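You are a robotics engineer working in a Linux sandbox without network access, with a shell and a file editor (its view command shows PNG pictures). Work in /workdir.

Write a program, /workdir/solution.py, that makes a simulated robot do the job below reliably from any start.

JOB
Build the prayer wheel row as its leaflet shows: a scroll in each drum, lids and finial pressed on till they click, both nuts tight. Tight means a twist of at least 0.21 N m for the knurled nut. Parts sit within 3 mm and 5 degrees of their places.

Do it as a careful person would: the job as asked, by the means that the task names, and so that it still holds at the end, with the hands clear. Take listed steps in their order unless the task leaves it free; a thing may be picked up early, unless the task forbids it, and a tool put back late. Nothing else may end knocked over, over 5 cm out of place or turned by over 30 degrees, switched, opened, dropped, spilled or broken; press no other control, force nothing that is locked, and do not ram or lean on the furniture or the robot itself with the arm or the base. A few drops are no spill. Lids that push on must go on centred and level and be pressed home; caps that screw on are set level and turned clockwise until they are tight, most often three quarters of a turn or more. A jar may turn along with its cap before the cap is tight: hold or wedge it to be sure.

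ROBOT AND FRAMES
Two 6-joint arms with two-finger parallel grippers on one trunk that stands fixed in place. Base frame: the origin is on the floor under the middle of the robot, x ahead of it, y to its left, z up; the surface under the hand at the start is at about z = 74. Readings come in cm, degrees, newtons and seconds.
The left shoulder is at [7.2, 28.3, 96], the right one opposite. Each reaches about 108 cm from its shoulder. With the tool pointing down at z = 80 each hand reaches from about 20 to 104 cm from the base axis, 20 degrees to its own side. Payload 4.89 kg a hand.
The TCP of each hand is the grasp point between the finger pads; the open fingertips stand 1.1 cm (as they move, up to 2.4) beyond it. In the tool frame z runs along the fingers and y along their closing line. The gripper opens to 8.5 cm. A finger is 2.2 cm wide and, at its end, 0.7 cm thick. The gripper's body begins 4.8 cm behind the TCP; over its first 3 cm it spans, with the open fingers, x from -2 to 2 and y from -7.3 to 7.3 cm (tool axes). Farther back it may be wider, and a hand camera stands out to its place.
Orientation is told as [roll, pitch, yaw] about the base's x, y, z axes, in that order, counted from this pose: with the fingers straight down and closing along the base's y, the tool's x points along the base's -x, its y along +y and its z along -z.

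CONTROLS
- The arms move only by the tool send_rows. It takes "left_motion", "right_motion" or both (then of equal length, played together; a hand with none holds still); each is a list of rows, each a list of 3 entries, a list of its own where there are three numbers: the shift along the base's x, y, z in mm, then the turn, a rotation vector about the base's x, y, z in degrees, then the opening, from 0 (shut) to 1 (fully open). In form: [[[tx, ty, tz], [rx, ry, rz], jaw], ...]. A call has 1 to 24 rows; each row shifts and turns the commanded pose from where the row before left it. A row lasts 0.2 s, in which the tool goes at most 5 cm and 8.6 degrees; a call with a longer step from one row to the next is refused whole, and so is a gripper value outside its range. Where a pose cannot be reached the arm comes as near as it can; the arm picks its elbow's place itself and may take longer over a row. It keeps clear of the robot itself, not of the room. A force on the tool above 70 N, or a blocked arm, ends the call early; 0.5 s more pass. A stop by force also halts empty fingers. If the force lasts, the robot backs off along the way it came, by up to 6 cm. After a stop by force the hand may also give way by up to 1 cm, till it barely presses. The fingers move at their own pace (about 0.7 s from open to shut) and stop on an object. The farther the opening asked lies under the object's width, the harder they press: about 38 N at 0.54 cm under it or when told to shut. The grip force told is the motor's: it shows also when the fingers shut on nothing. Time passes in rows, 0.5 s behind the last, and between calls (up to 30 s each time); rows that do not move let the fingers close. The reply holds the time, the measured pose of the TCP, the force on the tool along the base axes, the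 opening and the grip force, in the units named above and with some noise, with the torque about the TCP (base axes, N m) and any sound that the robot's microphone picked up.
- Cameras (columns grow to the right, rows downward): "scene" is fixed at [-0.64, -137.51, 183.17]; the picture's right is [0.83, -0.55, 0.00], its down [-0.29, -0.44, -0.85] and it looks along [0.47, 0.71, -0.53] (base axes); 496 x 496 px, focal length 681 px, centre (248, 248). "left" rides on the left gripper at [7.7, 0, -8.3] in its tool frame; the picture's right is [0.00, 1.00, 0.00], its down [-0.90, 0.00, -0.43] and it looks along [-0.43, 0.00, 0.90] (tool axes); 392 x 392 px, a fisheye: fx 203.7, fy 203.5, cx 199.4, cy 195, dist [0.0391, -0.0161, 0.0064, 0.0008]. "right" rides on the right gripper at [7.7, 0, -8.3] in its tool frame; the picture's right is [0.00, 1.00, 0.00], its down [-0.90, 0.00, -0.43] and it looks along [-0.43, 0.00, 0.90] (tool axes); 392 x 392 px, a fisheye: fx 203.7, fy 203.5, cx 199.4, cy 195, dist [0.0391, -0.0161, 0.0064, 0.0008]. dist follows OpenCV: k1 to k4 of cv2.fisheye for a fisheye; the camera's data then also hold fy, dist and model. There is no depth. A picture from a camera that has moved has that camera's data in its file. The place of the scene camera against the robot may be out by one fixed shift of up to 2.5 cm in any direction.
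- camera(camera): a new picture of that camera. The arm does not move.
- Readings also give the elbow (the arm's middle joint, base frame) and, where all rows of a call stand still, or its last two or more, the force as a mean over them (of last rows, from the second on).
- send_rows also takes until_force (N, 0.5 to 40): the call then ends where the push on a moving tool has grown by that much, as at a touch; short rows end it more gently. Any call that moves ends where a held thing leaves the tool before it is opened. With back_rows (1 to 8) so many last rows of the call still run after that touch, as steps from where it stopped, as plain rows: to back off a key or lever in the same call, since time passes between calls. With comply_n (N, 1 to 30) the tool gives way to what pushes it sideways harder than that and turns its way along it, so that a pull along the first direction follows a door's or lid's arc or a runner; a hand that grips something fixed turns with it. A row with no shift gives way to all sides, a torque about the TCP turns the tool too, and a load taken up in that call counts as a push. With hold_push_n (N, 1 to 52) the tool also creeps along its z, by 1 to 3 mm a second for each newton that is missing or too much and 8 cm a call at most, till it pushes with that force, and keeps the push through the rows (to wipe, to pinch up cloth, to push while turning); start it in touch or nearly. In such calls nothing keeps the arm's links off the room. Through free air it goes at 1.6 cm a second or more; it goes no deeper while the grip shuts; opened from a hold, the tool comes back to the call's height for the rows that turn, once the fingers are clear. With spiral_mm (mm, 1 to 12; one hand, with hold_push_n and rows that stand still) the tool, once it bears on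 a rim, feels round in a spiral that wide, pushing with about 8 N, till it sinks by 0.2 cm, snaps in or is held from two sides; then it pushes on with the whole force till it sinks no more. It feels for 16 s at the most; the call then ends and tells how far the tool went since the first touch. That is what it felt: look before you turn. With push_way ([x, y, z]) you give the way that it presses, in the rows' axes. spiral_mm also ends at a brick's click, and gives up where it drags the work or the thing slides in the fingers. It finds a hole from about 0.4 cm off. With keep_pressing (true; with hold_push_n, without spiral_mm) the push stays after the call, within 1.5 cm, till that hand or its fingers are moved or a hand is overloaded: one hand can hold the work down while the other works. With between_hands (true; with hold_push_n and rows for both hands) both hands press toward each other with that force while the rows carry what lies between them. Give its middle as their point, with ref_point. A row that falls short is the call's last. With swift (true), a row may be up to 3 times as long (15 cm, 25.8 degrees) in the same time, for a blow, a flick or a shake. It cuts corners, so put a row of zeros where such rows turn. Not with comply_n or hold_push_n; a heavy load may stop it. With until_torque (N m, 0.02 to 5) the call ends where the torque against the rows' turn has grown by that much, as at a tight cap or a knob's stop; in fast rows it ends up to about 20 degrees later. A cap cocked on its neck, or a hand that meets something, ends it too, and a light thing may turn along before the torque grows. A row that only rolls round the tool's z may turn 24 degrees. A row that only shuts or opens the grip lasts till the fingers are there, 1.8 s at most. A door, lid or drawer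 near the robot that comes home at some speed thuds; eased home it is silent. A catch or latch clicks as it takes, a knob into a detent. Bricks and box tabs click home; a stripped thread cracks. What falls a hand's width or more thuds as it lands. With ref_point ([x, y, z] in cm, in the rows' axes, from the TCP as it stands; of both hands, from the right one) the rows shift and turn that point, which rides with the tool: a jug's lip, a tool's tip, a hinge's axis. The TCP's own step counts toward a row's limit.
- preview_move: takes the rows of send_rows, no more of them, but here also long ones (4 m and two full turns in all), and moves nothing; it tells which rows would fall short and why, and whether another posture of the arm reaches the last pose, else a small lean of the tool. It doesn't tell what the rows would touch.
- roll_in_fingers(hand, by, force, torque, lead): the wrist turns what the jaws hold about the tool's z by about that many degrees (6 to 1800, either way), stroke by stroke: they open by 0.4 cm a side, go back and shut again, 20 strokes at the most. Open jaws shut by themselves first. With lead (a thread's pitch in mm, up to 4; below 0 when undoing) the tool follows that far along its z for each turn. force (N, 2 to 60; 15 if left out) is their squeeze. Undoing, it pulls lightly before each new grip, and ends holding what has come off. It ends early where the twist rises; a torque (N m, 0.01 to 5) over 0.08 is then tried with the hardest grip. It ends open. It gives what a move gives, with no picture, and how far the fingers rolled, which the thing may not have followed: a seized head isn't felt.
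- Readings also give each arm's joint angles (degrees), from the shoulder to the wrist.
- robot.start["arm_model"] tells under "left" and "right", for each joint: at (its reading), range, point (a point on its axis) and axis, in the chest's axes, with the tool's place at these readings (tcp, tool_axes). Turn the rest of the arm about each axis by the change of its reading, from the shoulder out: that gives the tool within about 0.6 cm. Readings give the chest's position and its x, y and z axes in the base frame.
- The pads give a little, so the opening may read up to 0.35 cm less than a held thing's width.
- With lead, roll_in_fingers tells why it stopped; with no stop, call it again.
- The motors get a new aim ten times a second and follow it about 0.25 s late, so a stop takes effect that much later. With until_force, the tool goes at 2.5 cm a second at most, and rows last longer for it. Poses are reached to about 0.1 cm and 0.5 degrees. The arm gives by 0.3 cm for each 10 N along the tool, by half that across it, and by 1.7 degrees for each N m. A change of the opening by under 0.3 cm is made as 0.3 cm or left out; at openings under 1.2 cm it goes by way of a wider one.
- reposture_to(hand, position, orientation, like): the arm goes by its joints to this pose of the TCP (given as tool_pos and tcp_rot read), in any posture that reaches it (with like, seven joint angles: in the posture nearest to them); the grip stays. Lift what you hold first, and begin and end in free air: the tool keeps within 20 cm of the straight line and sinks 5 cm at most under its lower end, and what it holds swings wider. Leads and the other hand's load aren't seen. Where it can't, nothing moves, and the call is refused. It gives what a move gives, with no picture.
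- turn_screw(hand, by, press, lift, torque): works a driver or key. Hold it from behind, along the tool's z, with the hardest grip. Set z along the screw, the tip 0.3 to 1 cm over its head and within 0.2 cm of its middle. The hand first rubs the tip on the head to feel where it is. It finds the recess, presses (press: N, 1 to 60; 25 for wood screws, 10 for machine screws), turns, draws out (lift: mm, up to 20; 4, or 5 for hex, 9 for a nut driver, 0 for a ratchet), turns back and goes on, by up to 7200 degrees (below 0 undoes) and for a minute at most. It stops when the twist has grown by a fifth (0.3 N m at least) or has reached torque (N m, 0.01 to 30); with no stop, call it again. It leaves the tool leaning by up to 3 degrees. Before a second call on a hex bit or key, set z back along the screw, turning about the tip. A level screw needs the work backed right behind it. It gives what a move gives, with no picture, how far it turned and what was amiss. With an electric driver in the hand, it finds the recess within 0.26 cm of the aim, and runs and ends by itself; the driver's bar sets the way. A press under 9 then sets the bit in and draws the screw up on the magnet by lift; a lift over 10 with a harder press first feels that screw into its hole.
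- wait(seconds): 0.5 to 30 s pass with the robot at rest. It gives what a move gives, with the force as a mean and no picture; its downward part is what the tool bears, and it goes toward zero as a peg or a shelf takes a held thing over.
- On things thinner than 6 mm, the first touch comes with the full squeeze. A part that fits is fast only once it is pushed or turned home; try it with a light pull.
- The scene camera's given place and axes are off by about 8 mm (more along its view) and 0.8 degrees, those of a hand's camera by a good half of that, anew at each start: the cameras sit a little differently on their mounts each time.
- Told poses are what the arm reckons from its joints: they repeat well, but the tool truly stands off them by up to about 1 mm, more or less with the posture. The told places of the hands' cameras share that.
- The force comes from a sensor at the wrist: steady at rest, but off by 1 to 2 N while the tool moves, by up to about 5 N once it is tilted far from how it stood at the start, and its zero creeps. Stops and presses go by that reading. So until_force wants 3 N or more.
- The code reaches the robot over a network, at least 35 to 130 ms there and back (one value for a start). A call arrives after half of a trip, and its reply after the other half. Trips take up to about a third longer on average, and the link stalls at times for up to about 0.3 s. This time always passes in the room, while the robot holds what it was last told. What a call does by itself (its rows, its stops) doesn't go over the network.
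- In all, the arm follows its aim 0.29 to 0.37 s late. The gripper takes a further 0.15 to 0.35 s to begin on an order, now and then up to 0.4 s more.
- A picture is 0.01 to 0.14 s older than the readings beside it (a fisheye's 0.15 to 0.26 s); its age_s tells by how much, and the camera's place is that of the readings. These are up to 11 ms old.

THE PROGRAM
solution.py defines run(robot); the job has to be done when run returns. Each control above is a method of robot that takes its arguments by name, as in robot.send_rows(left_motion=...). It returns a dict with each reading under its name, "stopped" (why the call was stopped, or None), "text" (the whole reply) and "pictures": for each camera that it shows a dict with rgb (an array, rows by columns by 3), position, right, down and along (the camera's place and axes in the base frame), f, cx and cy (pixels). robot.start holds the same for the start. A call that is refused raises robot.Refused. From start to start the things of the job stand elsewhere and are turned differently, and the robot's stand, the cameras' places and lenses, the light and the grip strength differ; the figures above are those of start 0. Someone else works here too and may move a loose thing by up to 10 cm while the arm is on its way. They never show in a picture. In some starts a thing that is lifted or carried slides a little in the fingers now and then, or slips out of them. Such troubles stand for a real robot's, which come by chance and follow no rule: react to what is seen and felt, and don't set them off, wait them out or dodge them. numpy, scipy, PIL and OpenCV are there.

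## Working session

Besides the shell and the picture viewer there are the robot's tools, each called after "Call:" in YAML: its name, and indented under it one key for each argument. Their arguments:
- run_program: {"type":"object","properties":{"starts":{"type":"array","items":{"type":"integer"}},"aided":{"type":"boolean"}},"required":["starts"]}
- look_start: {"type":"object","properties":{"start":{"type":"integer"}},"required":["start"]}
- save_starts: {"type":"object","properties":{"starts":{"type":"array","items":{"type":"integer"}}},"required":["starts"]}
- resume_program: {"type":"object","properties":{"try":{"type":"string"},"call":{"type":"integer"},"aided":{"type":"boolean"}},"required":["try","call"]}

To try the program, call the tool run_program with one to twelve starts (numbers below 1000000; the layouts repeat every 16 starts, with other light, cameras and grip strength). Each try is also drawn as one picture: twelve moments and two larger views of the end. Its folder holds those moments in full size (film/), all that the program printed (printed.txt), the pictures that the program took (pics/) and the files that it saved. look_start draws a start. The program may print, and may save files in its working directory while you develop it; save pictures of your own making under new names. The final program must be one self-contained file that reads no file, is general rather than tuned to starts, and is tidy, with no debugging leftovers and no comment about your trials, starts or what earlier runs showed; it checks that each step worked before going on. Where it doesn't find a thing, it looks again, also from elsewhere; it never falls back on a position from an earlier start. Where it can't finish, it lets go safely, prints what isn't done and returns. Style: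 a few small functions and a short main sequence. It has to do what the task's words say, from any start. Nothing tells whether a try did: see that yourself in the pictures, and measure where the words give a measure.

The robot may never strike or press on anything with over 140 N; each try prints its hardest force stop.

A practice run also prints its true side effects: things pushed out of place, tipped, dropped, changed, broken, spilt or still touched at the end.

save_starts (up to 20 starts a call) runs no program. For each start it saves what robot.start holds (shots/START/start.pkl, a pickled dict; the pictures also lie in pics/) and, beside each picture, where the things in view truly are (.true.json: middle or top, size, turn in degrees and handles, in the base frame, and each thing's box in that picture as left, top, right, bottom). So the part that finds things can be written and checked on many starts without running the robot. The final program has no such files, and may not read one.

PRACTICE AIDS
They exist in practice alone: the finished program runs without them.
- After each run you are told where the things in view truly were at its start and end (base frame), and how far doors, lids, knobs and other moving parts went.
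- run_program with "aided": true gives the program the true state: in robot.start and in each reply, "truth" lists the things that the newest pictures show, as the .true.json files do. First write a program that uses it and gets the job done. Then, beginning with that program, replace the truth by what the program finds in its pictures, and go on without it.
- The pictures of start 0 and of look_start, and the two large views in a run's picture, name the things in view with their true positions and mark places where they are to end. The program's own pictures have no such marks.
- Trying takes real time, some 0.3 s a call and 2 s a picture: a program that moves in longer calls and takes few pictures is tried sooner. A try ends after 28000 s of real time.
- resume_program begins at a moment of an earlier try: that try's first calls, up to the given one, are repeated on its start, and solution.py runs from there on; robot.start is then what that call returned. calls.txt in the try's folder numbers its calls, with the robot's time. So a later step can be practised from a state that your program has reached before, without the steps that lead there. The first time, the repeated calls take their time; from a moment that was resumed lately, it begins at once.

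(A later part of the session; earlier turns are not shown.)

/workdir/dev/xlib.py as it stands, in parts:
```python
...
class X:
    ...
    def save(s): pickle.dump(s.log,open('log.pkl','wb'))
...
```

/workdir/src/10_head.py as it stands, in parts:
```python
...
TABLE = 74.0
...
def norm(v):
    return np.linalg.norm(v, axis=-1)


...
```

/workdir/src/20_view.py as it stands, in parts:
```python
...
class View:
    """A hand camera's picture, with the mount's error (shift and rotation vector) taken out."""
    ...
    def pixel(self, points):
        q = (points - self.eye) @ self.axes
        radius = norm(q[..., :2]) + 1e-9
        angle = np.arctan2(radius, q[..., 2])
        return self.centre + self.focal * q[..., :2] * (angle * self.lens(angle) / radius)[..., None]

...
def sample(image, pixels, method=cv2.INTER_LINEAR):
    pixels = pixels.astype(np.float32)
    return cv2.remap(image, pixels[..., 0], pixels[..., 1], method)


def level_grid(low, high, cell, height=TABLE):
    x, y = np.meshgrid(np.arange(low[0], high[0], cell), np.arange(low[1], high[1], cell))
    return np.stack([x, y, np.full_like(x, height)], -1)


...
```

View /tmp/a.png

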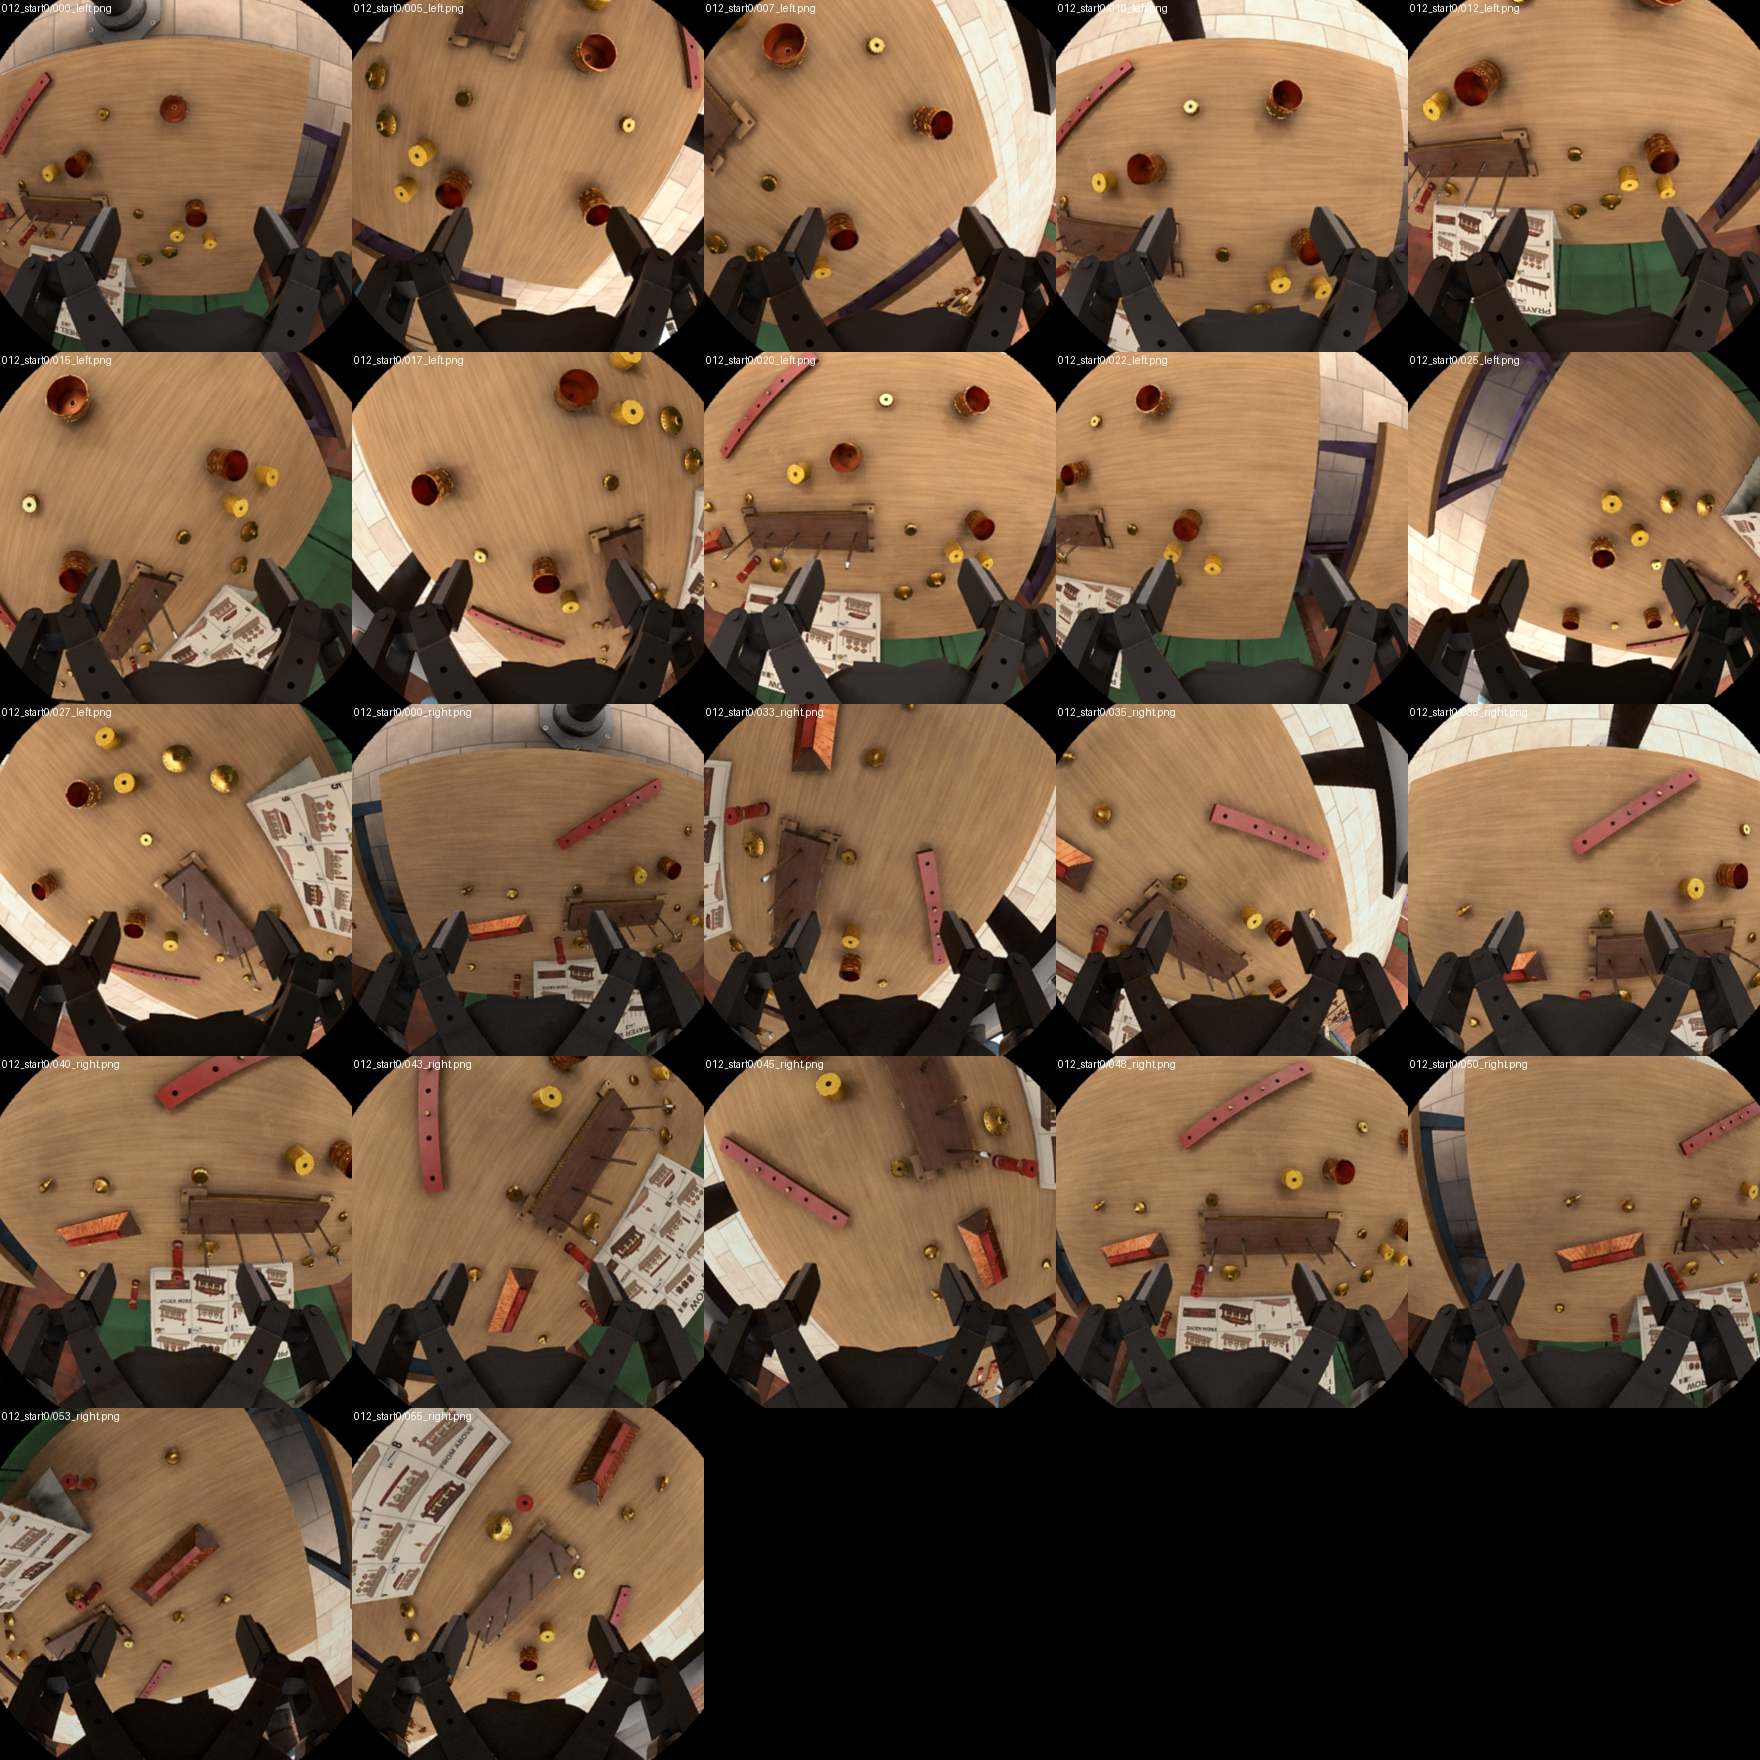

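Call:
run_program:
  starts: [2,3,4,5,6,7,8,9,10,11,12,13]
  aided: true

```text
start 2: the program ran to its end; ended at 86 s after 46 calls; force stops 0; side effects: none; picture: runs/013_start2/film.png
truly, at the start (base frame, cm): bearing collar middle [66.7, 14.5, 74.6], turned 179.0 degrees; copper drum middle [90.0, 57.7, 76.6], turned -87.0 degrees; prayer scroll middle [94.0, 30.7, 75.9], turned -84.0 degrees; bearing collar middle [74.8, 21.9, 74.6], turned 42.0 degrees; copper drum middle [63.5, 27.2, 76.6], turned 102.0 degrees; prayer scroll middle [71.2, 37.2, 75.9], turned -79.0 degrees; bearing collar middle [63.4, 5.1, 74.6], turned 156.0 degrees; copper drum middle [61.4, 58.1, 76.6], turned 133.0 degrees; prayer scroll middle [90.1, 48.2, 75.9], turned 159.0 degrees; turned post middle [96.6, 8.0, 78.5], turned 168.0 degrees; turned post middle [94.2, -24.6, 78.5], turned 43.0 degrees; top beam middle [69.0, -23.1, 75.1], turned -93.0 degrees; ridged roof middle [82.4, -22.0, 76.2], turned -75.0 degrees; drum lid middle [83.2, 34.3, 75.4], turned -60.0 degrees; drum lid middle [79.9, 60.2, 75.4], turned -68.0 degrees; drum lid middle [67.3, 49.0, 75.4], turned 54.0 degrees
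truly, at the end (base frame, cm): bearing collar middle [66.7, 14.5, 74.6], turned 179.0 degrees; copper drum middle [90.0, 57.7, 76.6], turned -87.0 degrees; prayer scroll middle [94.0, 30.7, 75.9], turned -84.0 degrees; bearing collar middle [74.8, 21.9, 74.6], turned 42.0 degrees; copper drum middle [63.5, 27.2, 76.6], turned 102.0 degrees; prayer scroll middle [71.2, 37.2, 75.9], turned -79.0 degrees; bearing collar middle [63.4, 5.1, 74.6], turned 156.0 degrees; copper drum middle [61.4, 58.1, 76.6], turned 133.0 degrees; prayer scroll middle [90.1, 48.2, 75.9], turned 159.0 degrees; turned post middle [96.6, 8.0, 78.5], turned 168.0 degrees; turned post middle [94.2, -24.6, 78.5], turned 43.0 degrees; top beam middle [69.0, -23.1, 75.1], turned -93.0 degrees; ridged roof middle [82.4, -22.0, 76.2], turned -75.0 degrees; drum lid middle [83.2, 34.3, 75.4], turned -60.0 degrees; drum lid middle [79.9, 60.2, 75.4], turned -68.0 degrees; drum lid middle [67.3, 49.0, 75.4], turned 54.0 degrees
left [-0.171 -0.136 -0.5  ] [ 0.1  -0.3   0.13] 6
right [ 0.432  0.21  -0.028] [ 0.26 -0.02 -0.27] 6

start 3: the program ran to its end; ended at 86 s after 46 calls; force stops 0; side effects: none; picture: runs/013_start3/film.png
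truly, at the start (base frame, cm): bearing collar middle [67.2, -7.8, 74.6], turned 152.0 degrees; copper drum middle [63.1, 21.0, 76.6], turned -73.0 degrees; prayer scroll middle [93.5, 7.1, 75.9], turned -44.0 degrees; bearing collar middle [66.9, -17.0, 74.6], turned 152.0 degrees; copper drum middle [92.2, 17.0, 76.6], turned -155.0 degrees; prayer scroll middle [93.3, 27.5, 75.9], turned 14.0 degrees; bearing collar middle [65.6, -25.4, 74.6], turned 13.0 degrees; copper drum middle [91.9, 44.2, 76.6], turned 95.0 degrees; prayer scroll middle [65.1, 34.5, 75.9], turned 147.0 degrees; turned post middle [59.6, -30.5, 78.5], turned -151.0 degrees; turned post middle [65.4, -30.3, 78.5], turned -175.0 degrees; top beam middle [100.3, -30.7, 75.1], turned -87.0 degrees; ridged roof middle [87.6, -30.0, 76.2], turned -86.0 degrees; drum lid middle [80.9, 37.4, 75.4], turned -176.0 degrees; drum lid middle [68.9, 1.0, 75.4], turned -135.0 degrees; drum lid middle [78.1, 22.3, 75.4], turned 72.0 degrees
truly, at the end (base frame, cm): bearing collar middle [67.2, -7.8, 74.6], turned 152.0 degrees; copper drum middle [63.1, 21.0, 76.6], turned -73.0 degrees; prayer scroll middle [93.5, 7.1, 75.9], turned -44.0 degrees; bearing collar middle [66.9, -17.0, 74.6], turned 152.0 degrees; copper drum middle [92.2, 17.0, 76.6], turned -155.0 degrees; prayer scroll middle [93.3, 27.5, 75.9], turned 14.0 degrees; bearing collar middle [65.6, -25.4, 74.6], turned 13.0 degrees; copper drum middle [91.9, 44.2, 76.6], turned 95.0 degrees; prayer scroll middle [65.1, 34.5, 75.9], turned 147.0 degrees; turned post middle [59.6, -30.5, 78.5], turned -151.0 degrees; turned post middle [65.4, -30.3, 78.5], turned -175.0 degrees; top beam middle [100.3, -30.7, 75.1], turned -87.0 degrees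; ridged roof middle [87.6, -30.0, 76.2], turned -86.0 degrees; drum lid middle [80.9, 37.4, 75.4], turned -176.0 degrees; drum lid middle [68.9, 1.0, 75.4], turned -135.0 degrees; drum lid middle [78.1, 22.3, 75.4], turned 72.0 degrees
left [0.48  0.023 1.076] [ 0.16 -0.01 -0.18] 6
right [0.03  0.277 0.567] [-0.16  0.14  0.23] 6

start 4: the program ran to its end; ended at 84 s after 46 calls; force stops 0; side effects: none; picture: runs/013_start4/film.png
truly, at the start (base frame, cm): bearing collar middle [58.7, 11.0, 74.6], turned -63.0 degrees; copper drum middle [72.2, 12.8, 76.6], turned -154.0 degrees; prayer scroll middle [93.3, 0.3, 75.9], turned 56.0 degrees; bearing collar middle [97.9, -17.4, 74.6], turned 171.0 degrees; copper drum middle [65.9, -8.5, 76.6], turned -154.0 degrees; prayer scroll middle [88.7, 24.7, 75.9], turned 16.0 degrees; bearing collar middle [89.3, -35.7, 74.6], turned 144.0 degrees; copper drum middle [55.8, 23.7, 76.6], turned 104.0 degrees; prayer scroll middle [75.1, 21.1, 75.9], turned -42.0 degrees; turned post middle [60.4, -33.0, 78.5], turned 174.0 degrees; turned post middle [73.8, -15.6, 78.5], turned 114.0 degrees; top beam middle [70.5, -34.8, 75.1], turned -91.0 degrees; ridged roof middle [80.1, -34.6, 76.2], turned -90.0 degrees; drum lid middle [93.7, 35.7, 75.4], turned -69.0 degrees; drum lid middle [95.3, 15.0, 75.4], turned 138.0 degrees; drum lid middle [75.5, 28.2, 75.4], turned 180.0 degrees
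truly, at the end (base frame, cm): bearing collar middle [58.7, 11.0, 74.6], turned -63.0 degrees; copper drum middle [72.2, 12.8, 76.6], turned -154.0 degrees; prayer scroll middle [93.3, 0.3, 75.9], turned 56.0 degrees; bearing collar middle [97.9, -17.4, 74.6], turned 171.0 degrees; copper drum middle [65.9, -8.5, 76.6], turned -154.0 degrees; prayer scroll middle [88.7, 24.7, 75.9], turned 16.0 degrees; bearing collar middle [89.3, -35.7, 74.6], turned 144.0 degrees; copper drum middle [55.8, 23.7, 76.6], turned 104.0 degrees; prayer scroll middle [75.1, 21.1, 75.9], turned -42.0 degrees; turned post middle [60.4, -33.0, 78.5], turned 174.0 degrees; turned post middle [73.8, -15.6, 78.5], turned 114.0 degrees; top beam middle [70.5, -34.8, 75.1], turned -91.0 degrees; ridged roof middle [80.1, -34.6, 76.2], turned -90.0 degrees; drum lid middle [93.7, 35.7, 75.4], turned -69.0 degrees; drum lid middle [95.3, 15.0, 75.4], turned 138.0 degrees; drum lid middle [75.5, 28.2, 75.4], turned 180.0 degrees
left [ 0.509 -0.709  0.075] [0.11 0.24 0.16] 6
right [-0.147  0.264  1.359] [-0.46  0.1   0.15] 6

start 5: the program ran to its end; ended at 89 s after 46 calls; force stops 0; side effects: none; picture: runs/013_start5/film.png
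truly, at the start (base frame, cm): bearing collar middle [72.4, 30.0, 74.6], turned 60.0 degrees; copper drum middle [68.7, 42.9, 76.6], turned -9.0 degrees; prayer scroll middle [94.0, 24.4, 75.9], turned -118.0 degrees; bearing collar middle [74.4, -5.9, 74.6], turned -2.0 degrees; copper drum middle [53.9, 29.0, 76.6], turned -21.0 degrees; prayer scroll middle [71.4, 7.7, 75.9], turned 78.0 degrees; bearing collar middle [66.1, 22.2, 74.6], turned 152.0 degrees; copper drum middle [58.4, 20.1, 76.6], turned -19.0 degrees; prayer scroll middle [89.8, 50.0, 75.9], turned -77.0 degrees; turned post middle [69.4, 1.7, 78.5], turned -176.0 degrees; turned post middle [94.9, 9.3, 78.5], turned -110.0 degrees; top beam middle [62.9, -16.3, 75.1], turned -88.0 degrees; ridged roof middle [82.3, -26.5, 76.2], turned 124.0 degrees; drum lid middle [84.8, 27.3, 75.4], turned 91.0 degrees; drum lid middle [72.3, 59.8, 75.4], turned -41.0 degrees; drum lid middle [98.2, 43.5, 75.4], turned 89.0 degrees
truly, at the end (base frame, cm): bearing collar middle [72.4, 30.0, 74.6], turned 60.0 degrees; copper drum middle [68.7, 42.9, 76.6], turned -9.0 degrees; prayer scroll middle [94.0, 24.4, 75.9], turned -118.0 degrees; bearing collar middle [74.4, -5.9, 74.6], turned -2.0 degrees; copper drum middle [53.9, 29.0, 76.6], turned -21.0 degrees; prayer scroll middle [71.4, 7.7, 75.9], turned 78.0 degrees; bearing collar middle [66.1, 22.2, 74.6], turned 152.0 degrees; copper drum middle [58.4, 20.1, 76.6], turned -19.0 degrees; prayer scroll middle [89.8, 50.0, 75.9], turned -77.0 degrees; turned post middle [69.4, 1.7, 78.5], turned -176.0 degrees; turned post middle [94.9, 9.3, 78.5], turned -110.0 degrees; top beam middle [62.9, -16.3, 75.1], turned -88.0 degrees; ridged roof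 middle [82.3, -26.5, 76.2], turned 124.0 degrees; drum lid middle [84.8, 27.3, 75.4], turned 91.0 degrees; drum lid middle [72.3, 59.8, 75.4], turned -41.0 degrees; drum lid middle [98.2, 43.5, 75.4], turned 89.0 degrees
left [ 0.473 -0.163 -0.8  ] [0.1  0.32 0.02] 6
right [ 0.42  -0.17  -0.595] [0.02 0.17 0.49] 6

start 6: the program ran to its end; ended at 84 s after 46 calls; force stops 0; side effects: none; picture: runs/013_start6/film.png
truly, at the start (base frame, cm): bearing collar middle [61.6, 6.2, 74.6], turned 76.0 degrees; copper drum middle [72.7, 5.3, 76.6], turned -64.0 degrees; prayer scroll middle [104.9, 34.0, 75.9], turned -22.0 degrees; bearing collar middle [71.8, -13.2, 74.6], turned 14.0 degrees; copper drum middle [57.0, 25.4, 76.6], turned -173.0 degrees; prayer scroll middle [67.9, 15.7, 75.9], turned 31.0 degrees; bearing collar middle [59.9, -23.8, 74.6], turned -64.0 degrees; copper drum middle [84.0, 11.1, 76.6], turned 165.0 degrees; prayer scroll middle [97.7, -9.7, 75.9], turned -135.0 degrees; turned post middle [64.1, -17.5, 78.5], turned -126.0 degrees; turned post middle [94.1, -47.1, 78.5], turned 126.0 degrees; top beam middle [71.3, -46.5, 75.1], turned -91.0 degrees; ridged roof middle [82.6, -47.2, 76.2], turned -106.0 degrees; drum lid middle [81.3, 22.8, 75.4], turned 122.0 degrees; drum lid middle [100.8, 22.1, 75.4], turned 169.0 degrees; drum lid middle [78.2, 38.8, 75.4], turned 149.0 degrees
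truly, at the end (base frame, cm): bearing collar middle [61.6, 6.2, 74.6], turned 76.0 degrees; copper drum middle [72.7, 5.3, 76.6], turned -64.0 degrees; prayer scroll middle [104.9, 34.0, 75.9], turned -22.0 degrees; bearing collar middle [71.8, -13.2, 74.6], turned 14.0 degrees; copper drum middle [57.0, 25.4, 76.6], turned -173.0 degrees; prayer scroll middle [67.9, 15.7, 75.9], turned 31.0 degrees; bearing collar middle [59.9, -23.8, 74.6], turned -64.0 degrees; copper drum middle [84.0, 11.1, 76.6], turned 165.0 degrees; prayer scroll middle [97.7, -9.7, 75.9], turned -135.0 degrees; turned post middle [64.1, -17.5, 78.5], turned -126.0 degrees; turned post middle [94.1, -47.1, 78.5], turned 126.0 degrees; top beam middle [71.3, -46.5, 75.1], turned -91.0 degrees; ridged roof middle [82.6, -47.2, 76.2], turned -106.0 degrees; drum lid middle [81.3, 22.8, 75.4], turned 122.0 degrees; drum lid middle [100.8, 22.1, 75.4], turned 169.0 degrees; drum lid middle [78.2, 38.8, 75.4], turned 149.0 degrees
left [-0.196  0.283 -0.444] [-0.37 -0.41 -0.05] 6
right [ 0.507 -0.167 -0.028] [-0.02 -0.41  0.19] 6

start 7: the program ran to its end; ended at 87 s after 46 calls; force stops 0; side effects: none; picture: runs/013_start7/film.png
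truly, at the start (base frame, cm): bearing collar middle [59.6, 20.3, 74.6], turned -139.0 degrees; copper drum middle [76.8, 56.4, 76.6], turned 41.0 degrees; prayer scroll middle [68.7, 11.5, 75.9], turned -78.0 degrees; bearing collar middle [66.3, -2.6, 74.6], turned -131.0 degrees; copper drum middle [94.4, 49.1, 76.6], turned 170.0 degrees; prayer scroll middle [68.1, 31.6, 75.9], turned -173.0 degrees; bearing collar middle [64.3, -10.6, 74.6], turned -119.0 degrees; copper drum middle [57.3, 41.6, 76.6], turned -101.0 degrees; prayer scroll middle [93.5, 34.6, 75.9], turned -17.0 degrees; turned post middle [91.0, 5.8, 78.5], turned -37.0 degrees; turned post middle [75.4, 2.2, 78.5], turned 73.0 degrees; top beam middle [73.0, -29.0, 75.1], turned -90.0 degrees; ridged roof middle [89.7, -27.2, 76.2], turned 157.0 degrees; drum lid middle [76.1, 36.9, 75.4], turned -76.0 degrees; drum lid middle [80.4, 24.5, 75.4], turned 42.0 degrees; drum lid middle [108.7, 30.3, 75.4], turned -175.0 degrees
truly, at the end (base frame, cm): bearing collar middle [59.6, 20.3, 74.6], turned -139.0 degrees; copper drum middle [76.8, 56.4, 76.6], turned 41.0 degrees; prayer scroll middle [68.7, 11.5, 75.9], turned -78.0 degrees; bearing collar middle [66.3, -2.6, 74.6], turned -131.0 degrees; copper drum middle [94.4, 49.1, 76.6], turned 170.0 degrees; prayer scroll middle [68.1, 31.6, 75.9], turned -173.0 degrees; bearing collar middle [64.3, -10.6, 74.6], turned -119.0 degrees; copper drum middle [57.3, 41.6, 76.6], turned -101.0 degrees; prayer scroll middle [93.5, 34.6, 75.9], turned -17.0 degrees; turned post middle [91.0, 5.8, 78.5], turned -37.0 degrees; turned post middle [75.4, 2.2, 78.5], turned 73.0 degrees; top beam middle [73.0, -29.0, 75.1], turned -90.0 degrees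; ridged roof middle [89.7, -27.2, 76.2], turned 157.0 degrees; drum lid middle [76.1, 36.9, 75.4], turned -76.0 degrees; drum lid middle [80.4, 24.5, 75.4], turned 42.0 degrees; drum lid middle [108.7, 30.3, 75.4], turned -175.0 degrees
left [-0.149 -0.274  0.415] [-0.65 -0.15  0.03] 6
right [0.083 0.464 0.424] [-0.31  0.38 -0.21] 6

start 8: the program ran to its end; ended at 87 s after 46 calls; force stops 0; side effects: none; picture: runs/013_start8/film.png
truly, at the start (base frame, cm): bearing collar middle [73.8, 9.6, 74.6], turned 21.0 degrees; copper drum middle [84.5, 32.1, 76.6], turned -129.0 degrees; prayer scroll middle [92.2, 12.1, 75.9], turned -141.0 degrees; bearing collar middle [86.9, -27.7, 74.6], turned 90.0 degrees; copper drum middle [71.5, 20.5, 76.6], turned -109.0 degrees; prayer scroll middle [57.5, 37.5, 75.9], turned 50.0 degrees; bearing collar middle [74.1, 0.1, 74.6], turned 62.0 degrees; copper drum middle [53.2, 9.8, 76.6], turned 110.0 degrees; prayer scroll middle [99.9, 32.6, 75.9], turned -112.0 degrees; turned post middle [86.6, -41.4, 78.5], turned 161.0 degrees; turned post middle [75.1, -8.4, 78.5], turned -69.0 degrees; top beam middle [74.1, -33.2, 75.1], turned -93.0 degrees; ridged roof middle [60.9, -38.0, 76.2], turned -128.0 degrees; drum lid middle [91.2, 21.7, 75.4], turned -173.0 degrees; drum lid middle [53.6, 21.6, 75.4], turned -123.0 degrees; drum lid middle [76.5, 42.3, 75.4], turned -152.0 degrees
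truly, at the end (base frame, cm): bearing collar middle [73.8, 9.6, 74.6], turned 21.0 degrees; copper drum middle [84.5, 32.1, 76.6], turned -129.0 degrees; prayer scroll middle [92.2, 12.1, 75.9], turned -141.0 degrees; bearing collar middle [86.9, -27.7, 74.6], turned 90.0 degrees; copper drum middle [71.5, 20.5, 76.6], turned -109.0 degrees; prayer scroll middle [57.5, 37.5, 75.9], turned 50.0 degrees; bearing collar middle [74.1, 0.1, 74.6], turned 62.0 degrees; copper drum middle [53.2, 9.8, 76.6], turned 110.0 degrees; prayer scroll middle [99.9, 32.6, 75.9], turned -112.0 degrees; turned post middle [86.6, -41.4, 78.5], turned 161.0 degrees; turned post middle [75.1, -8.4, 78.5], turned -69.0 degrees; top beam middle [74.1, -33.2, 75.1], turned -93.0 degrees; ridged roof middle [60.9, -38.0, 76.2], turned -128.0 degrees; drum lid middle [91.2, 21.7, 75.4], turned -173.0 degrees; drum lid middle [53.6, 21.6, 75.4], turned -123.0 degrees; drum lid middle [76.5, 42.3, 75.4], turned -152.0 degrees
left [-0.41   0.268  0.351] [-0.42 -0.48 -0.01] 6
right [-0.133  0.163  0.548] [-0.37 -0.14 -0.27] 6

start 9: the program ran to its end; ended at 83 s after 46 calls; force stops 0; side effects: none; picture: runs/013_start9/film.png
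truly, at the start (base frame, cm): bearing collar middle [76.4, -31.0, 74.6], turned 60.0 degrees; copper drum middle [78.8, 17.3, 76.6], turned -7.0 degrees; prayer scroll middle [78.6, 28.3, 75.9], turned -161.0 degrees; bearing collar middle [86.0, 10.6, 74.6], turned 134.0 degrees; copper drum middle [54.1, 7.7, 76.6], turned -137.0 degrees; prayer scroll middle [94.3, 0.4, 75.9], turned 9.0 degrees; bearing collar middle [57.9, -26.1, 74.6], turned 12.0 degrees; copper drum middle [65.3, 20.0, 76.6], turned -46.0 degrees; prayer scroll middle [74.5, 37.6, 75.9], turned 41.0 degrees; turned post middle [103.7, -48.6, 78.5], turned 56.0 degrees; turned post middle [85.4, -43.9, 78.5], turned -90.0 degrees; top beam middle [67.6, -31.6, 75.1], turned -91.0 degrees; ridged roof middle [76.9, -47.9, 76.2], turned -78.0 degrees; drum lid middle [72.0, 4.0, 75.4], turned -42.0 degrees; drum lid middle [94.6, 22.3, 75.4], turned -101.0 degrees; drum lid middle [100.7, 33.6, 75.4], turned 29.0 degrees
truly, at the end (base frame, cm): bearing collar middle [76.4, -31.0, 74.6], turned 60.0 degrees; copper drum middle [78.8, 17.3, 76.6], turned -7.0 degrees; prayer scroll middle [78.6, 28.3, 75.9], turned -161.0 degrees; bearing collar middle [86.0, 10.6, 74.6], turned 134.0 degrees; copper drum middle [54.1, 7.7, 76.6], turned -137.0 degrees; prayer scroll middle [94.3, 0.4, 75.9], turned 9.0 degrees; bearing collar middle [57.9, -26.1, 74.6], turned 12.0 degrees; copper drum middle [65.3, 20.0, 76.6], turned -46.0 degrees; prayer scroll middle [74.5, 37.6, 75.9], turned 41.0 degrees; turned post middle [103.7, -48.6, 78.5], turned 56.0 degrees; turned post middle [85.4, -43.9, 78.5], turned -90.0 degrees; top beam middle [67.6, -31.6, 75.1], turned -91.0 degrees; ridged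 roof middle [76.9, -47.9, 76.2], turned -78.0 degrees; drum lid middle [72.0, 4.0, 75.4], turned -42.0 degrees; drum lid middle [94.6, 22.3, 75.4], turned -101.0 degrees; drum lid middle [100.7, 33.6, 75.4], turned 29.0 degrees
left [ 0.282  0.009 -0.465] [-0.54 -0.29 -0.12] 6
right [-0.626  0.106  0.131] [-0.39  0.12 -0.21] 6

start 10: the program ran to its end; ended at 89 s after 46 calls; force stops 0; side effects: none; picture: runs/013_start10/film.png
truly, at the start (base frame, cm): bearing collar middle [90.7, -10.1, 74.6], turned -91.0 degrees; copper drum middle [60.3, 5.5, 76.6], turned -177.0 degrees; prayer scroll middle [61.3, -6.5, 75.9], turned -24.0 degrees; bearing collar middle [71.7, 10.2, 74.6], turned -162.0 degrees; copper drum middle [96.9, 16.0, 76.6], turned 19.0 degrees; prayer scroll middle [87.2, 8.4, 75.9], turned 146.0 degrees; bearing collar middle [93.3, 8.5, 74.6], turned -116.0 degrees; copper drum middle [75.3, 38.5, 76.6], turned 98.0 degrees; prayer scroll middle [77.6, 16.2, 75.9], turned 30.0 degrees; turned post middle [92.1, -66.0, 78.5], turned 161.0 degrees; turned post middle [95.5, -44.6, 78.5], turned 75.0 degrees; top beam middle [62.8, -37.9, 75.1], turned -66.0 degrees; ridged roof middle [78.1, -41.3, 76.2], turned -90.0 degrees; drum lid middle [91.2, 37.3, 75.4], turned 92.0 degrees; drum lid middle [69.5, 20.0, 75.4], turned -23.0 degrees; drum lid middle [99.6, 32.7, 75.4], turned -143.0 degrees
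truly, at the end (base frame, cm): bearing collar middle [90.7, -10.1, 74.6], turned -91.0 degrees; copper drum middle [60.3, 5.5, 76.6], turned -177.0 degrees; prayer scroll middle [61.3, -6.5, 75.9], turned -24.0 degrees; bearing collar middle [71.7, 10.2, 74.6], turned -162.0 degrees; copper drum middle [96.9, 16.0, 76.6], turned 19.0 degrees; prayer scroll middle [87.2, 8.4, 75.9], turned 146.0 degrees; bearing collar middle [93.3, 8.5, 74.6], turned -116.0 degrees; copper drum middle [75.3, 38.5, 76.6], turned 98.0 degrees; prayer scroll middle [77.6, 16.2, 75.9], turned 30.0 degrees; turned post middle [92.1, -66.0, 78.5], turned 161.0 degrees; turned post middle [95.5, -44.6, 78.5], turned 75.0 degrees; top beam middle [62.8, -37.9, 75.1], turned -66.0 degrees; ridged roof middle [78.1, -41.3, 76.2], turned -90.0 degrees; drum lid middle [91.2, 37.3, 75.4], turned 92.0 degrees; drum lid middle [69.5, 20.0, 75.4], turned -23.0 degrees; drum lid middle [99.6, 32.7, 75.4], turned -143.0 degrees
left [ 0.444  0.237 -0.161] [-0.42 -0.2  -0.49] 6
right [ 0.147 -0.299  0.14 ] [0.34 0.48 0.15] 6

start 11: the program ran to its end; ended at 86 s after 46 calls; force stops 0; side effects: none; picture: runs/013_start11/film.png
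truly, at the start (base frame, cm): bearing collar middle [66.2, -14.4, 74.6], turned -59.0 degrees; copper drum middle [54.3, 33.2, 76.6], turned -154.0 degrees; prayer scroll middle [77.5, 29.0, 75.9], turned -79.0 degrees; bearing collar middle [79.9, -12.3, 74.6], turned -82.0 degrees; copper drum middle [84.4, 27.4, 76.6], turned -91.0 degrees; prayer scroll middle [70.6, 44.4, 75.9], turned -101.0 degrees; bearing collar middle [68.2, 8.1, 74.6], turned -161.0 degrees; copper drum middle [80.9, 54.6, 76.6], turned -123.0 degrees; prayer scroll middle [108.2, 40.6, 75.9], turned 79.0 degrees; turned post middle [64.2, 1.2, 78.5], turned -84.0 degrees; turned post middle [105.4, -32.2, 78.5], turned -122.0 degrees; top beam middle [72.9, -21.5, 75.1], turned -90.0 degrees; ridged roof middle [86.6, -33.6, 76.2], turned 65.0 degrees; drum lid middle [57.2, 21.2, 75.4], turned 84.0 degrees; drum lid middle [92.0, 15.5, 75.4], turned 9.0 degrees; drum lid middle [92.3, 35.6, 75.4], turned -15.0 degrees
truly, at the end (base frame, cm): bearing collar middle [66.2, -14.4, 74.6], turned -59.0 degrees; copper drum middle [54.3, 33.2, 76.6], turned -154.0 degrees; prayer scroll middle [77.5, 29.0, 75.9], turned -79.0 degrees; bearing collar middle [79.9, -12.3, 74.6], turned -82.0 degrees; copper drum middle [84.4, 27.4, 76.6], turned -91.0 degrees; prayer scroll middle [70.6, 44.4, 75.9], turned -101.0 degrees; bearing collar middle [68.2, 8.1, 74.6], turned -161.0 degrees; copper drum middle [80.9, 54.6, 76.6], turned -123.0 degrees; prayer scroll middle [108.2, 40.6, 75.9], turned 79.0 degrees; turned post middle [64.2, 1.2, 78.5], turned -84.0 degrees; turned post middle [105.4, -32.2, 78.5], turned -122.0 degrees; top beam middle [72.9, -21.5, 75.1], turned -90.0 degrees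; ridged roof middle [86.6, -33.6, 76.2], turned 65.0 degrees; drum lid middle [57.2, 21.2, 75.4], turned 84.0 degrees; drum lid middle [92.0, 15.5, 75.4], turned 9.0 degrees; drum lid middle [92.3, 35.6, 75.4], turned -15.0 degrees
left [-0.032  0.266 -0.094] [-0.83 -0.03  0.35] 6
right [-0.235 -0.116  1.076] [0.08 0.38 0.3 ] 6

start 12: the program ran to its end; ended at 86 s after 46 calls; force stops 0; side effects: none; picture: runs/013_start12/film.png
truly, at the start (base frame, cm): bearing collar middle [54.1, -20.0, 74.6], turned -35.0 degrees; copper drum middle [62.8, 7.3, 76.6], turned 10.0 degrees; prayer scroll middle [96.3, 2.3, 75.9], turned 4.0 degrees; bearing collar middle [74.5, 4.4, 74.6], turned 169.0 degrees; copper drum middle [54.0, 11.0, 76.6], turned -153.0 degrees; prayer scroll middle [52.7, 26.5, 75.9], turned -8.0 degrees; bearing collar middle [91.8, -17.5, 74.6], turned 97.0 degrees; copper drum middle [71.1, 12.6, 76.6], turned 58.0 degrees; prayer scroll middle [84.8, 26.1, 75.9], turned 87.0 degrees; turned post middle [86.5, -48.4, 78.5], turned 146.0 degrees; turned post middle [93.3, -41.4, 78.5], turned -127.0 degrees; top beam middle [72.2, -29.7, 75.1], turned -88.0 degrees; ridged roof middle [82.4, -30.2, 76.2], turned -94.0 degrees; drum lid middle [62.3, 19.6, 75.4], turned 169.0 degrees; drum lid middle [91.3, 50.6, 75.4], turned 123.0 degrees; drum lid middle [93.8, 29.8, 75.4], turned 160.0 degrees
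truly, at the end (base frame, cm): bearing collar middle [54.1, -20.0, 74.6], turned -35.0 degrees; copper drum middle [62.8, 7.3, 76.6], turned 10.0 degrees; prayer scroll middle [96.3, 2.3, 75.9], turned 4.0 degrees; bearing collar middle [74.5, 4.4, 74.6], turned 169.0 degrees; copper drum middle [54.0, 11.0, 76.6], turned -153.0 degrees; prayer scroll middle [52.7, 26.5, 75.9], turned -8.0 degrees; bearing collar middle [91.8, -17.5, 74.6], turned 97.0 degrees; copper drum middle [71.1, 12.6, 76.6], turned 58.0 degrees; prayer scroll middle [84.8, 26.1, 75.9], turned 87.0 degrees; turned post middle [86.5, -48.4, 78.5], turned 146.0 degrees; turned post middle [93.3, -41.4, 78.5], turned -127.0 degrees; top beam middle [72.2, -29.7, 75.1], turned -88.0 degrees; ridged roof middle [82.4, -30.2, 76.2], turned -94.0 degrees; drum lid middle [62.3, 19.6, 75.4], turned 169.0 degrees; drum lid middle [91.3, 50.6, 75.4], turned 123.0 degrees; drum lid middle [93.8, 29.8, 75.4], turned 160.0 degrees
left [ 0.364  0.484 -0.429] [ 0.28  0.49 -0.22] 6
right [-0.588 -0.027  0.727] [-0.38 -0.13 -0.1 ] 6

start 13: the program ran to its end; ended at 88 s after 46 calls; force stops 0; side effects: none; picture: runs/013_start13/film.png
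truly, at the start (base frame, cm): bearing collar middle [91.0, -1.5, 74.6], turned 144.0 degrees; copper drum middle [98.2, 40.6, 76.6], turned 9.0 degrees; prayer scroll middle [54.3, 7.4, 75.9], turned 95.0 degrees; bearing collar middle [71.6, 13.8, 74.6], turned 89.0 degrees; copper drum middle [71.8, 24.2, 76.6], turned 44.0 degrees; prayer scroll middle [71.1, 32.5, 75.9], turned -87.0 degrees; bearing collar middle [55.7, -9.9, 74.6], turned -36.0 degrees; copper drum middle [83.4, 50.4, 76.6], turned -168.0 degrees; prayer scroll middle [109.8, 24.5, 75.9], turned -84.0 degrees; turned post middle [59.6, -16.0, 78.5], turned -170.0 degrees; turned post middle [92.4, -17.9, 78.5], turned 118.0 degrees; top beam middle [71.2, -25.4, 75.1], turned -85.0 degrees; ridged roof middle [79.7, -25.1, 76.2], turned -89.0 degrees; drum lid middle [80.5, 25.0, 75.4], turned 12.0 degrees; drum lid middle [70.6, 43.4, 75.4], turned -110.0 degrees; drum lid middle [82.0, 40.1, 75.4], turned -109.0 degrees
truly, at the end (base frame, cm): bearing collar middle [91.0, -1.5, 74.6], turned 144.0 degrees; copper drum middle [98.2, 40.6, 76.6], turned 9.0 degrees; prayer scroll middle [54.3, 7.4, 75.9], turned 95.0 degrees; bearing collar middle [71.6, 13.8, 74.6], turned 89.0 degrees; copper drum middle [71.8, 24.2, 76.6], turned 44.0 degrees; prayer scroll middle [71.1, 32.5, 75.9], turned -87.0 degrees; bearing collar middle [55.7, -9.9, 74.6], turned -36.0 degrees; copper drum middle [83.4, 50.4, 76.6], turned -168.0 degrees; prayer scroll middle [109.8, 24.5, 75.9], turned -84.0 degrees; turned post middle [59.6, -16.0, 78.5], turned -170.0 degrees; turned post middle [92.4, -17.9, 78.5], turned 118.0 degrees; top beam middle [71.2, -25.4, 75.1], turned -85.0 degrees; ridged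 roof middle [79.7, -25.1, 76.2], turned -89.0 degrees; drum lid middle [80.5, 25.0, 75.4], turned 12.0 degrees; drum lid middle [70.6, 43.4, 75.4], turned -110.0 degrees; drum lid middle [82.0, 40.1, 75.4], turned -109.0 degrees
left [ 0.267  0.218 -0.407] [-0.93  0.14  0.04] 6
right [-0.455 -0.234 -0.002] [-0.27 -0.12  0.03] 6
```

Call:
run_program:
  starts: [14,15]
  aided: true

```text
start 14: the program ran to its end; ended at 87 s after 46 calls; force stops 0; side effects: none; picture: runs/014_start14/film.png
truly, at the start (base frame, cm): bearing collar middle [70.5, 24.3, 74.6], turned -75.0 degrees; copper drum middle [73.3, 15.3, 76.6], turned -111.0 degrees; prayer scroll middle [104.9, 36.1, 75.9], turned -92.0 degrees; bearing collar middle [60.7, 8.3, 74.6], turned -85.0 degrees; copper drum middle [78.8, 37.7, 76.6], turned 149.0 degrees; prayer scroll middle [90.7, 46.4, 75.9], turned 132.0 degrees; bearing collar middle [91.9, 16.6, 74.6], turned -139.0 degrees; copper drum middle [57.8, 41.2, 76.6], turned 85.0 degrees; prayer scroll middle [94.7, 37.4, 75.9], turned 30.0 degrees; turned post middle [101.5, -25.3, 78.5], turned -65.0 degrees; turned post middle [92.9, -2.9, 78.5], turned 130.0 degrees; top beam middle [80.7, -28.4, 75.1], turned -65.0 degrees; ridged roof middle [54.5, -11.5, 76.2], turned 77.0 degrees; drum lid middle [93.6, 27.0, 75.4], turned 96.0 degrees; drum lid middle [95.2, 8.9, 75.4], turned -138.0 degrees; drum lid middle [71.3, 53.7, 75.4], turned -160.0 degrees
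truly, at the end (base frame, cm): bearing collar middle [70.5, 24.3, 74.6], turned -75.0 degrees; copper drum middle [73.3, 15.3, 76.6], turned -111.0 degrees; prayer scroll middle [104.9, 36.1, 75.9], turned -92.0 degrees; bearing collar middle [60.7, 8.3, 74.6], turned -85.0 degrees; copper drum middle [78.8, 37.7, 76.6], turned 149.0 degrees; prayer scroll middle [90.7, 46.4, 75.9], turned 132.0 degrees; bearing collar middle [91.9, 16.6, 74.6], turned -139.0 degrees; copper drum middle [57.8, 41.2, 76.6], turned 85.0 degrees; prayer scroll middle [94.7, 37.4, 75.9], turned 30.0 degrees; turned post middle [101.5, -25.3, 78.5], turned -65.0 degrees; turned post middle [92.9, -2.9, 78.5], turned 130.0 degrees; top beam middle [80.7, -28.4, 75.1], turned -65.0 degrees; ridged roof middle [54.5, -11.5, 76.2], turned 77.0 degrees; drum lid middle [93.6, 27.0, 75.4], turned 96.0 degrees; drum lid middle [95.2, 8.9, 75.4], turned -138.0 degrees; drum lid middle [71.3, 53.7, 75.4], turned -160.0 degrees
left [ 0.119 -0.179 -0.962] [-0.52 -0.28  0.26] 6
right [-0.012  0.071 -2.006] [-0.19  0.26  0.42] 6

start 15: the program ran to its end; ended at 93 s after 48 calls; force stops 0; side effects: none; picture: runs/014_start15/film.png
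truly, at the start (base frame, cm): bearing collar middle [44.2, -60.7, 74.6], turned -127.0 degrees; copper drum middle [68.5, -25.7, 76.6], turned 170.0 degrees; prayer scroll middle [82.6, -7.6, 75.9], turned -85.0 degrees; bearing collar middle [76.7, -62.9, 74.6], turned 14.0 degrees; copper drum middle [99.0, -9.2, 76.6], turned 123.0 degrees; prayer scroll middle [66.6, 0.3, 75.9], turned -154.0 degrees; bearing collar middle [55.5, -36.3, 74.6], turned 152.0 degrees; copper drum middle [37.9, -40.8, 76.6], turned 156.0 degrees; prayer scroll middle [58.9, -2.5, 75.9], turned -99.0 degrees; turned post middle [77.0, -84.7, 78.5], turned 156.0 degrees; turned post middle [83.0, -91.9, 78.5], turned 19.0 degrees; top beam middle [57.2, -74.8, 75.1], turned -92.0 degrees; ridged roof middle [64.8, -74.2, 76.2], turned -93.0 degrees; drum lid middle [59.6, -12.9, 75.4], turned -82.0 degrees; drum lid middle [79.8, -37.7, 75.4], turned -15.0 degrees; drum lid middle [53.9, -23.0, 75.4], turned 39.0 degrees
truly, at the end (base frame, cm): bearing collar middle [44.2, -60.7, 74.6], turned -127.0 degrees; copper drum middle [68.5, -25.7, 76.6], turned 170.0 degrees; prayer scroll middle [82.6, -7.6, 75.9], turned -85.0 degrees; bearing collar middle [76.7, -62.9, 74.6], turned 14.0 degrees; copper drum middle [99.0, -9.2, 76.6], turned 123.0 degrees; prayer scroll middle [66.6, 0.3, 75.9], turned -154.0 degrees; bearing collar middle [55.5, -36.3, 74.6], turned 152.0 degrees; copper drum middle [37.9, -40.8, 76.6], turned 156.0 degrees; prayer scroll middle [58.9, -2.5, 75.9], turned -99.0 degrees; turned post middle [77.0, -84.7, 78.5], turned 156.0 degrees; turned post middle [83.0, -91.9, 78.5], turned 19.0 degrees; top beam middle [57.2, -74.8, 75.1], turned -92.0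 degrees; ridged roof middle [64.8, -74.2, 76.2], turned -93.0 degrees; drum lid middle [59.6, -12.9, 75.4], turned -82.0 degrees; drum lid middle [79.8, -37.7, 75.4], turned -15.0 degrees; drum lid middle [53.9, -23.0, 75.4], turned 39.0 degrees
left [ 0.504 -0.229 -0.059] [-0.22  0.13 -0.24] 6
right [ 0.689 -0.079 -0.1  ] [-0.07  0.26  0.01] 6
```

```bash
cd /workdir && cat > dev/data.py <<'E'
import pickle,glob,sys,numpy as np
def rundir(i): return sorted(glob.glob(f'/workdir/runs/01[234]_start{i}'))[-1]
def load(i): return pickle.load(open(rundir(i)+'/log.pkl','rb'))
def truth(L):
    out=[]
    for n,k,r in L['log']:
        if isinstance(r,dict) and r.get('truth'):
            T=r['truth']
            if isinstance(T,dict): T=sum([v if isinstance(v,list) else v.get('things',[]) for v in T.values()],[])
            out+=T
    return out
E
cd dev && python - <<'E'
from data import *
L=load(3)
r=[r for n,k,r in L['log'] if n=='camera'][13]
print(type(r['truth'])); print(str(r['truth'])[:900])
E
```

```text
<class 'list'>
[{'name': 'bearing collar', 'centre': [67.2, -7.8, 74.6], 'size': [2.8, 2.8, 1.2], 'yaw': 152.0, 'tilt': 0, 'foot_top_z': [74.0, 75.2]}, {'name': 'copper drum', 'centre': [63.1, 21.0, 76.6], 'size': [5.2, 5.2, 5.2], 'yaw': -73.0, 'tilt': 0, 'foot_top_z': [74.0, 79.2]}, {'name': 'prayer scroll', 'centre': [93.5, 7.1, 75.9], 'size': [3.7, 3.7, 3.8], 'yaw': -44.0, 'tilt': 0, 'foot_top_z': [74.0, 77.8]}, {'name': 'bearing collar', 'centre': [66.9, -17.0, 74.6], 'size': [2.8, 2.8, 1.2], 'yaw': 152.0, 'tilt': 0, 'foot_top_z': [74.0, 75.2]}, {'name': 'copper drum', 'centre': [92.2, 17.0, 76.6], 'size': [5.2, 5.2, 5.2], 'yaw': -155.0, 'tilt': 0, 'foot_top_z': [74.0, 79.2]}, {'name': 'prayer scroll', 'centre': [93.3, 27.5, 75.9], 'size': [3.7, 3.7, 3.8], 'yaw':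 14.0, 'tilt': 0, 'foot_top_z': [74.0, 77.8]}, {'name': 'bearing collar', 'centre': [65.6, -25.4, 74.6], 'size': [2.8, 2.8, 1.2], 'yaw': 1
```

```bash
cd /workdir/dev && python - <<'E'
from data import *
import json,re,glob
G={}
for i in range(16):
    L=load(i); T=truth(L)
    for f in glob.glob(f'/workdir/shots/{i}/pics/*.true.json')+glob.glob(f'/workdir/shots/{i}/*.true.json'):
        j=json.load(open(f)); T+= j if isinstance(j,list) else j.get('things',[])
    D={}
    for t in T:
        if 'centre' in t: D[(t['name'],tuple(t['centre']))]=t
    G[i]=list(D.values())
    print(i,len(D),L['keep']['middle'].round(1),[(t['name'],t['centre'],t['yaw']) for t in D.values() if t['name'] not in('bearing collar','copper drum','prayer scroll','drum lid','turned post','top beam','ridged roof')])
pickle.dump(G,open('truth.pkl','wb'))
print({t['name']:t['size'] for i in G for t in G[i]})
E
```

```text
0 16 [60.7  2.9 74. ] []
1 16 [59.4 -4.9 74. ] []
2 16 [58.7  6.2 74. ] []
3 16 [53.  -2.1 74. ] []
4 16 [57.7 -7.1 74. ] []
5 16 [57.6 10.4 74. ] []
6 16 [52.7 -6.6 74. ] []
7 16 [57.1  5.5 74. ] []
8 16 [58.9  4.5 74. ] []
9 16 [ 65.3 -13.4  74. ] []
10 16 [62.  -6.7 74. ] []
11 16 [64.8  4.8 74. ] []
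12 16 [57.8 -7.7 74. ] []
13 16 [59.8  0.3 74. ] []
14 16 [64.9  6.4 74. ] []
15 16 [ 46.9 -27.   74. ] []
{'bearing collar': [2.8, 2.8, 1.2], 'copper drum': [5.2, 5.2, 5.2], 'prayer scroll': [3.7, 3.7, 3.8], 'turned post': [2.7, 2.7, 9.0], 'top beam': [29.6, 2.8, 2.2], 'ridged roof': [20.6, 6.6, 4.4], 'drum lid': [5.4, 5.4, 2.8]}
```

```bash
cd /workdir/dev && cat > p0.py <<'E'
import sys; sys.path.insert(0,'/workdir/dev')
from data import *
exec(open('/workdir/src/10_head.py').read()); exec(open('/workdir/src/20_view.py').read())
from PIL import Image
G=pickle.load(open('/workdir/dev/truth.pkl','rb'))
def views(i):
    L=load(i); return [View(p,t,o,m) for n,p,t,o,m in L['keep']['views']],L['keep']['middle']
def valid(uv):
    u,v=uv[...,0],uv[...,1]
    return (np.abs(uv-195.5).max(-1)<193)&(norm(uv-(199,195))<225)&((v<228)|((np.abs(u-199)<65)&(v<335)))
E
cat > p1.py <<'E'
from p0 import *
ims=[]
for i in range(16):
    V,m=views(i); g=level_grid(m[:2]+(-20,-72),m[:2]+(62,72),0.3,TABLE+0.5)
    S=[]
    for v in V:
        uv=v.pixel(g); s=sample(v.rgb,uv).astype(np.float32); s[~valid(uv)|(norm(g-v.eye)>65)]=np.nan; S.append(s)
    M=np.nan_to_num(np.nanmedian(S,0)).astype(np.uint8)
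    ims.append(M.transpose(1,0,2)[::-1,::-1])
Image.fromarray(np.vstack([np.hstack(ims[k:k+4]) for k in range(0,16,4)])).save('/tmp/a.png')
E
python p1.py 2>/dev/null
```

```text
(no output)
```

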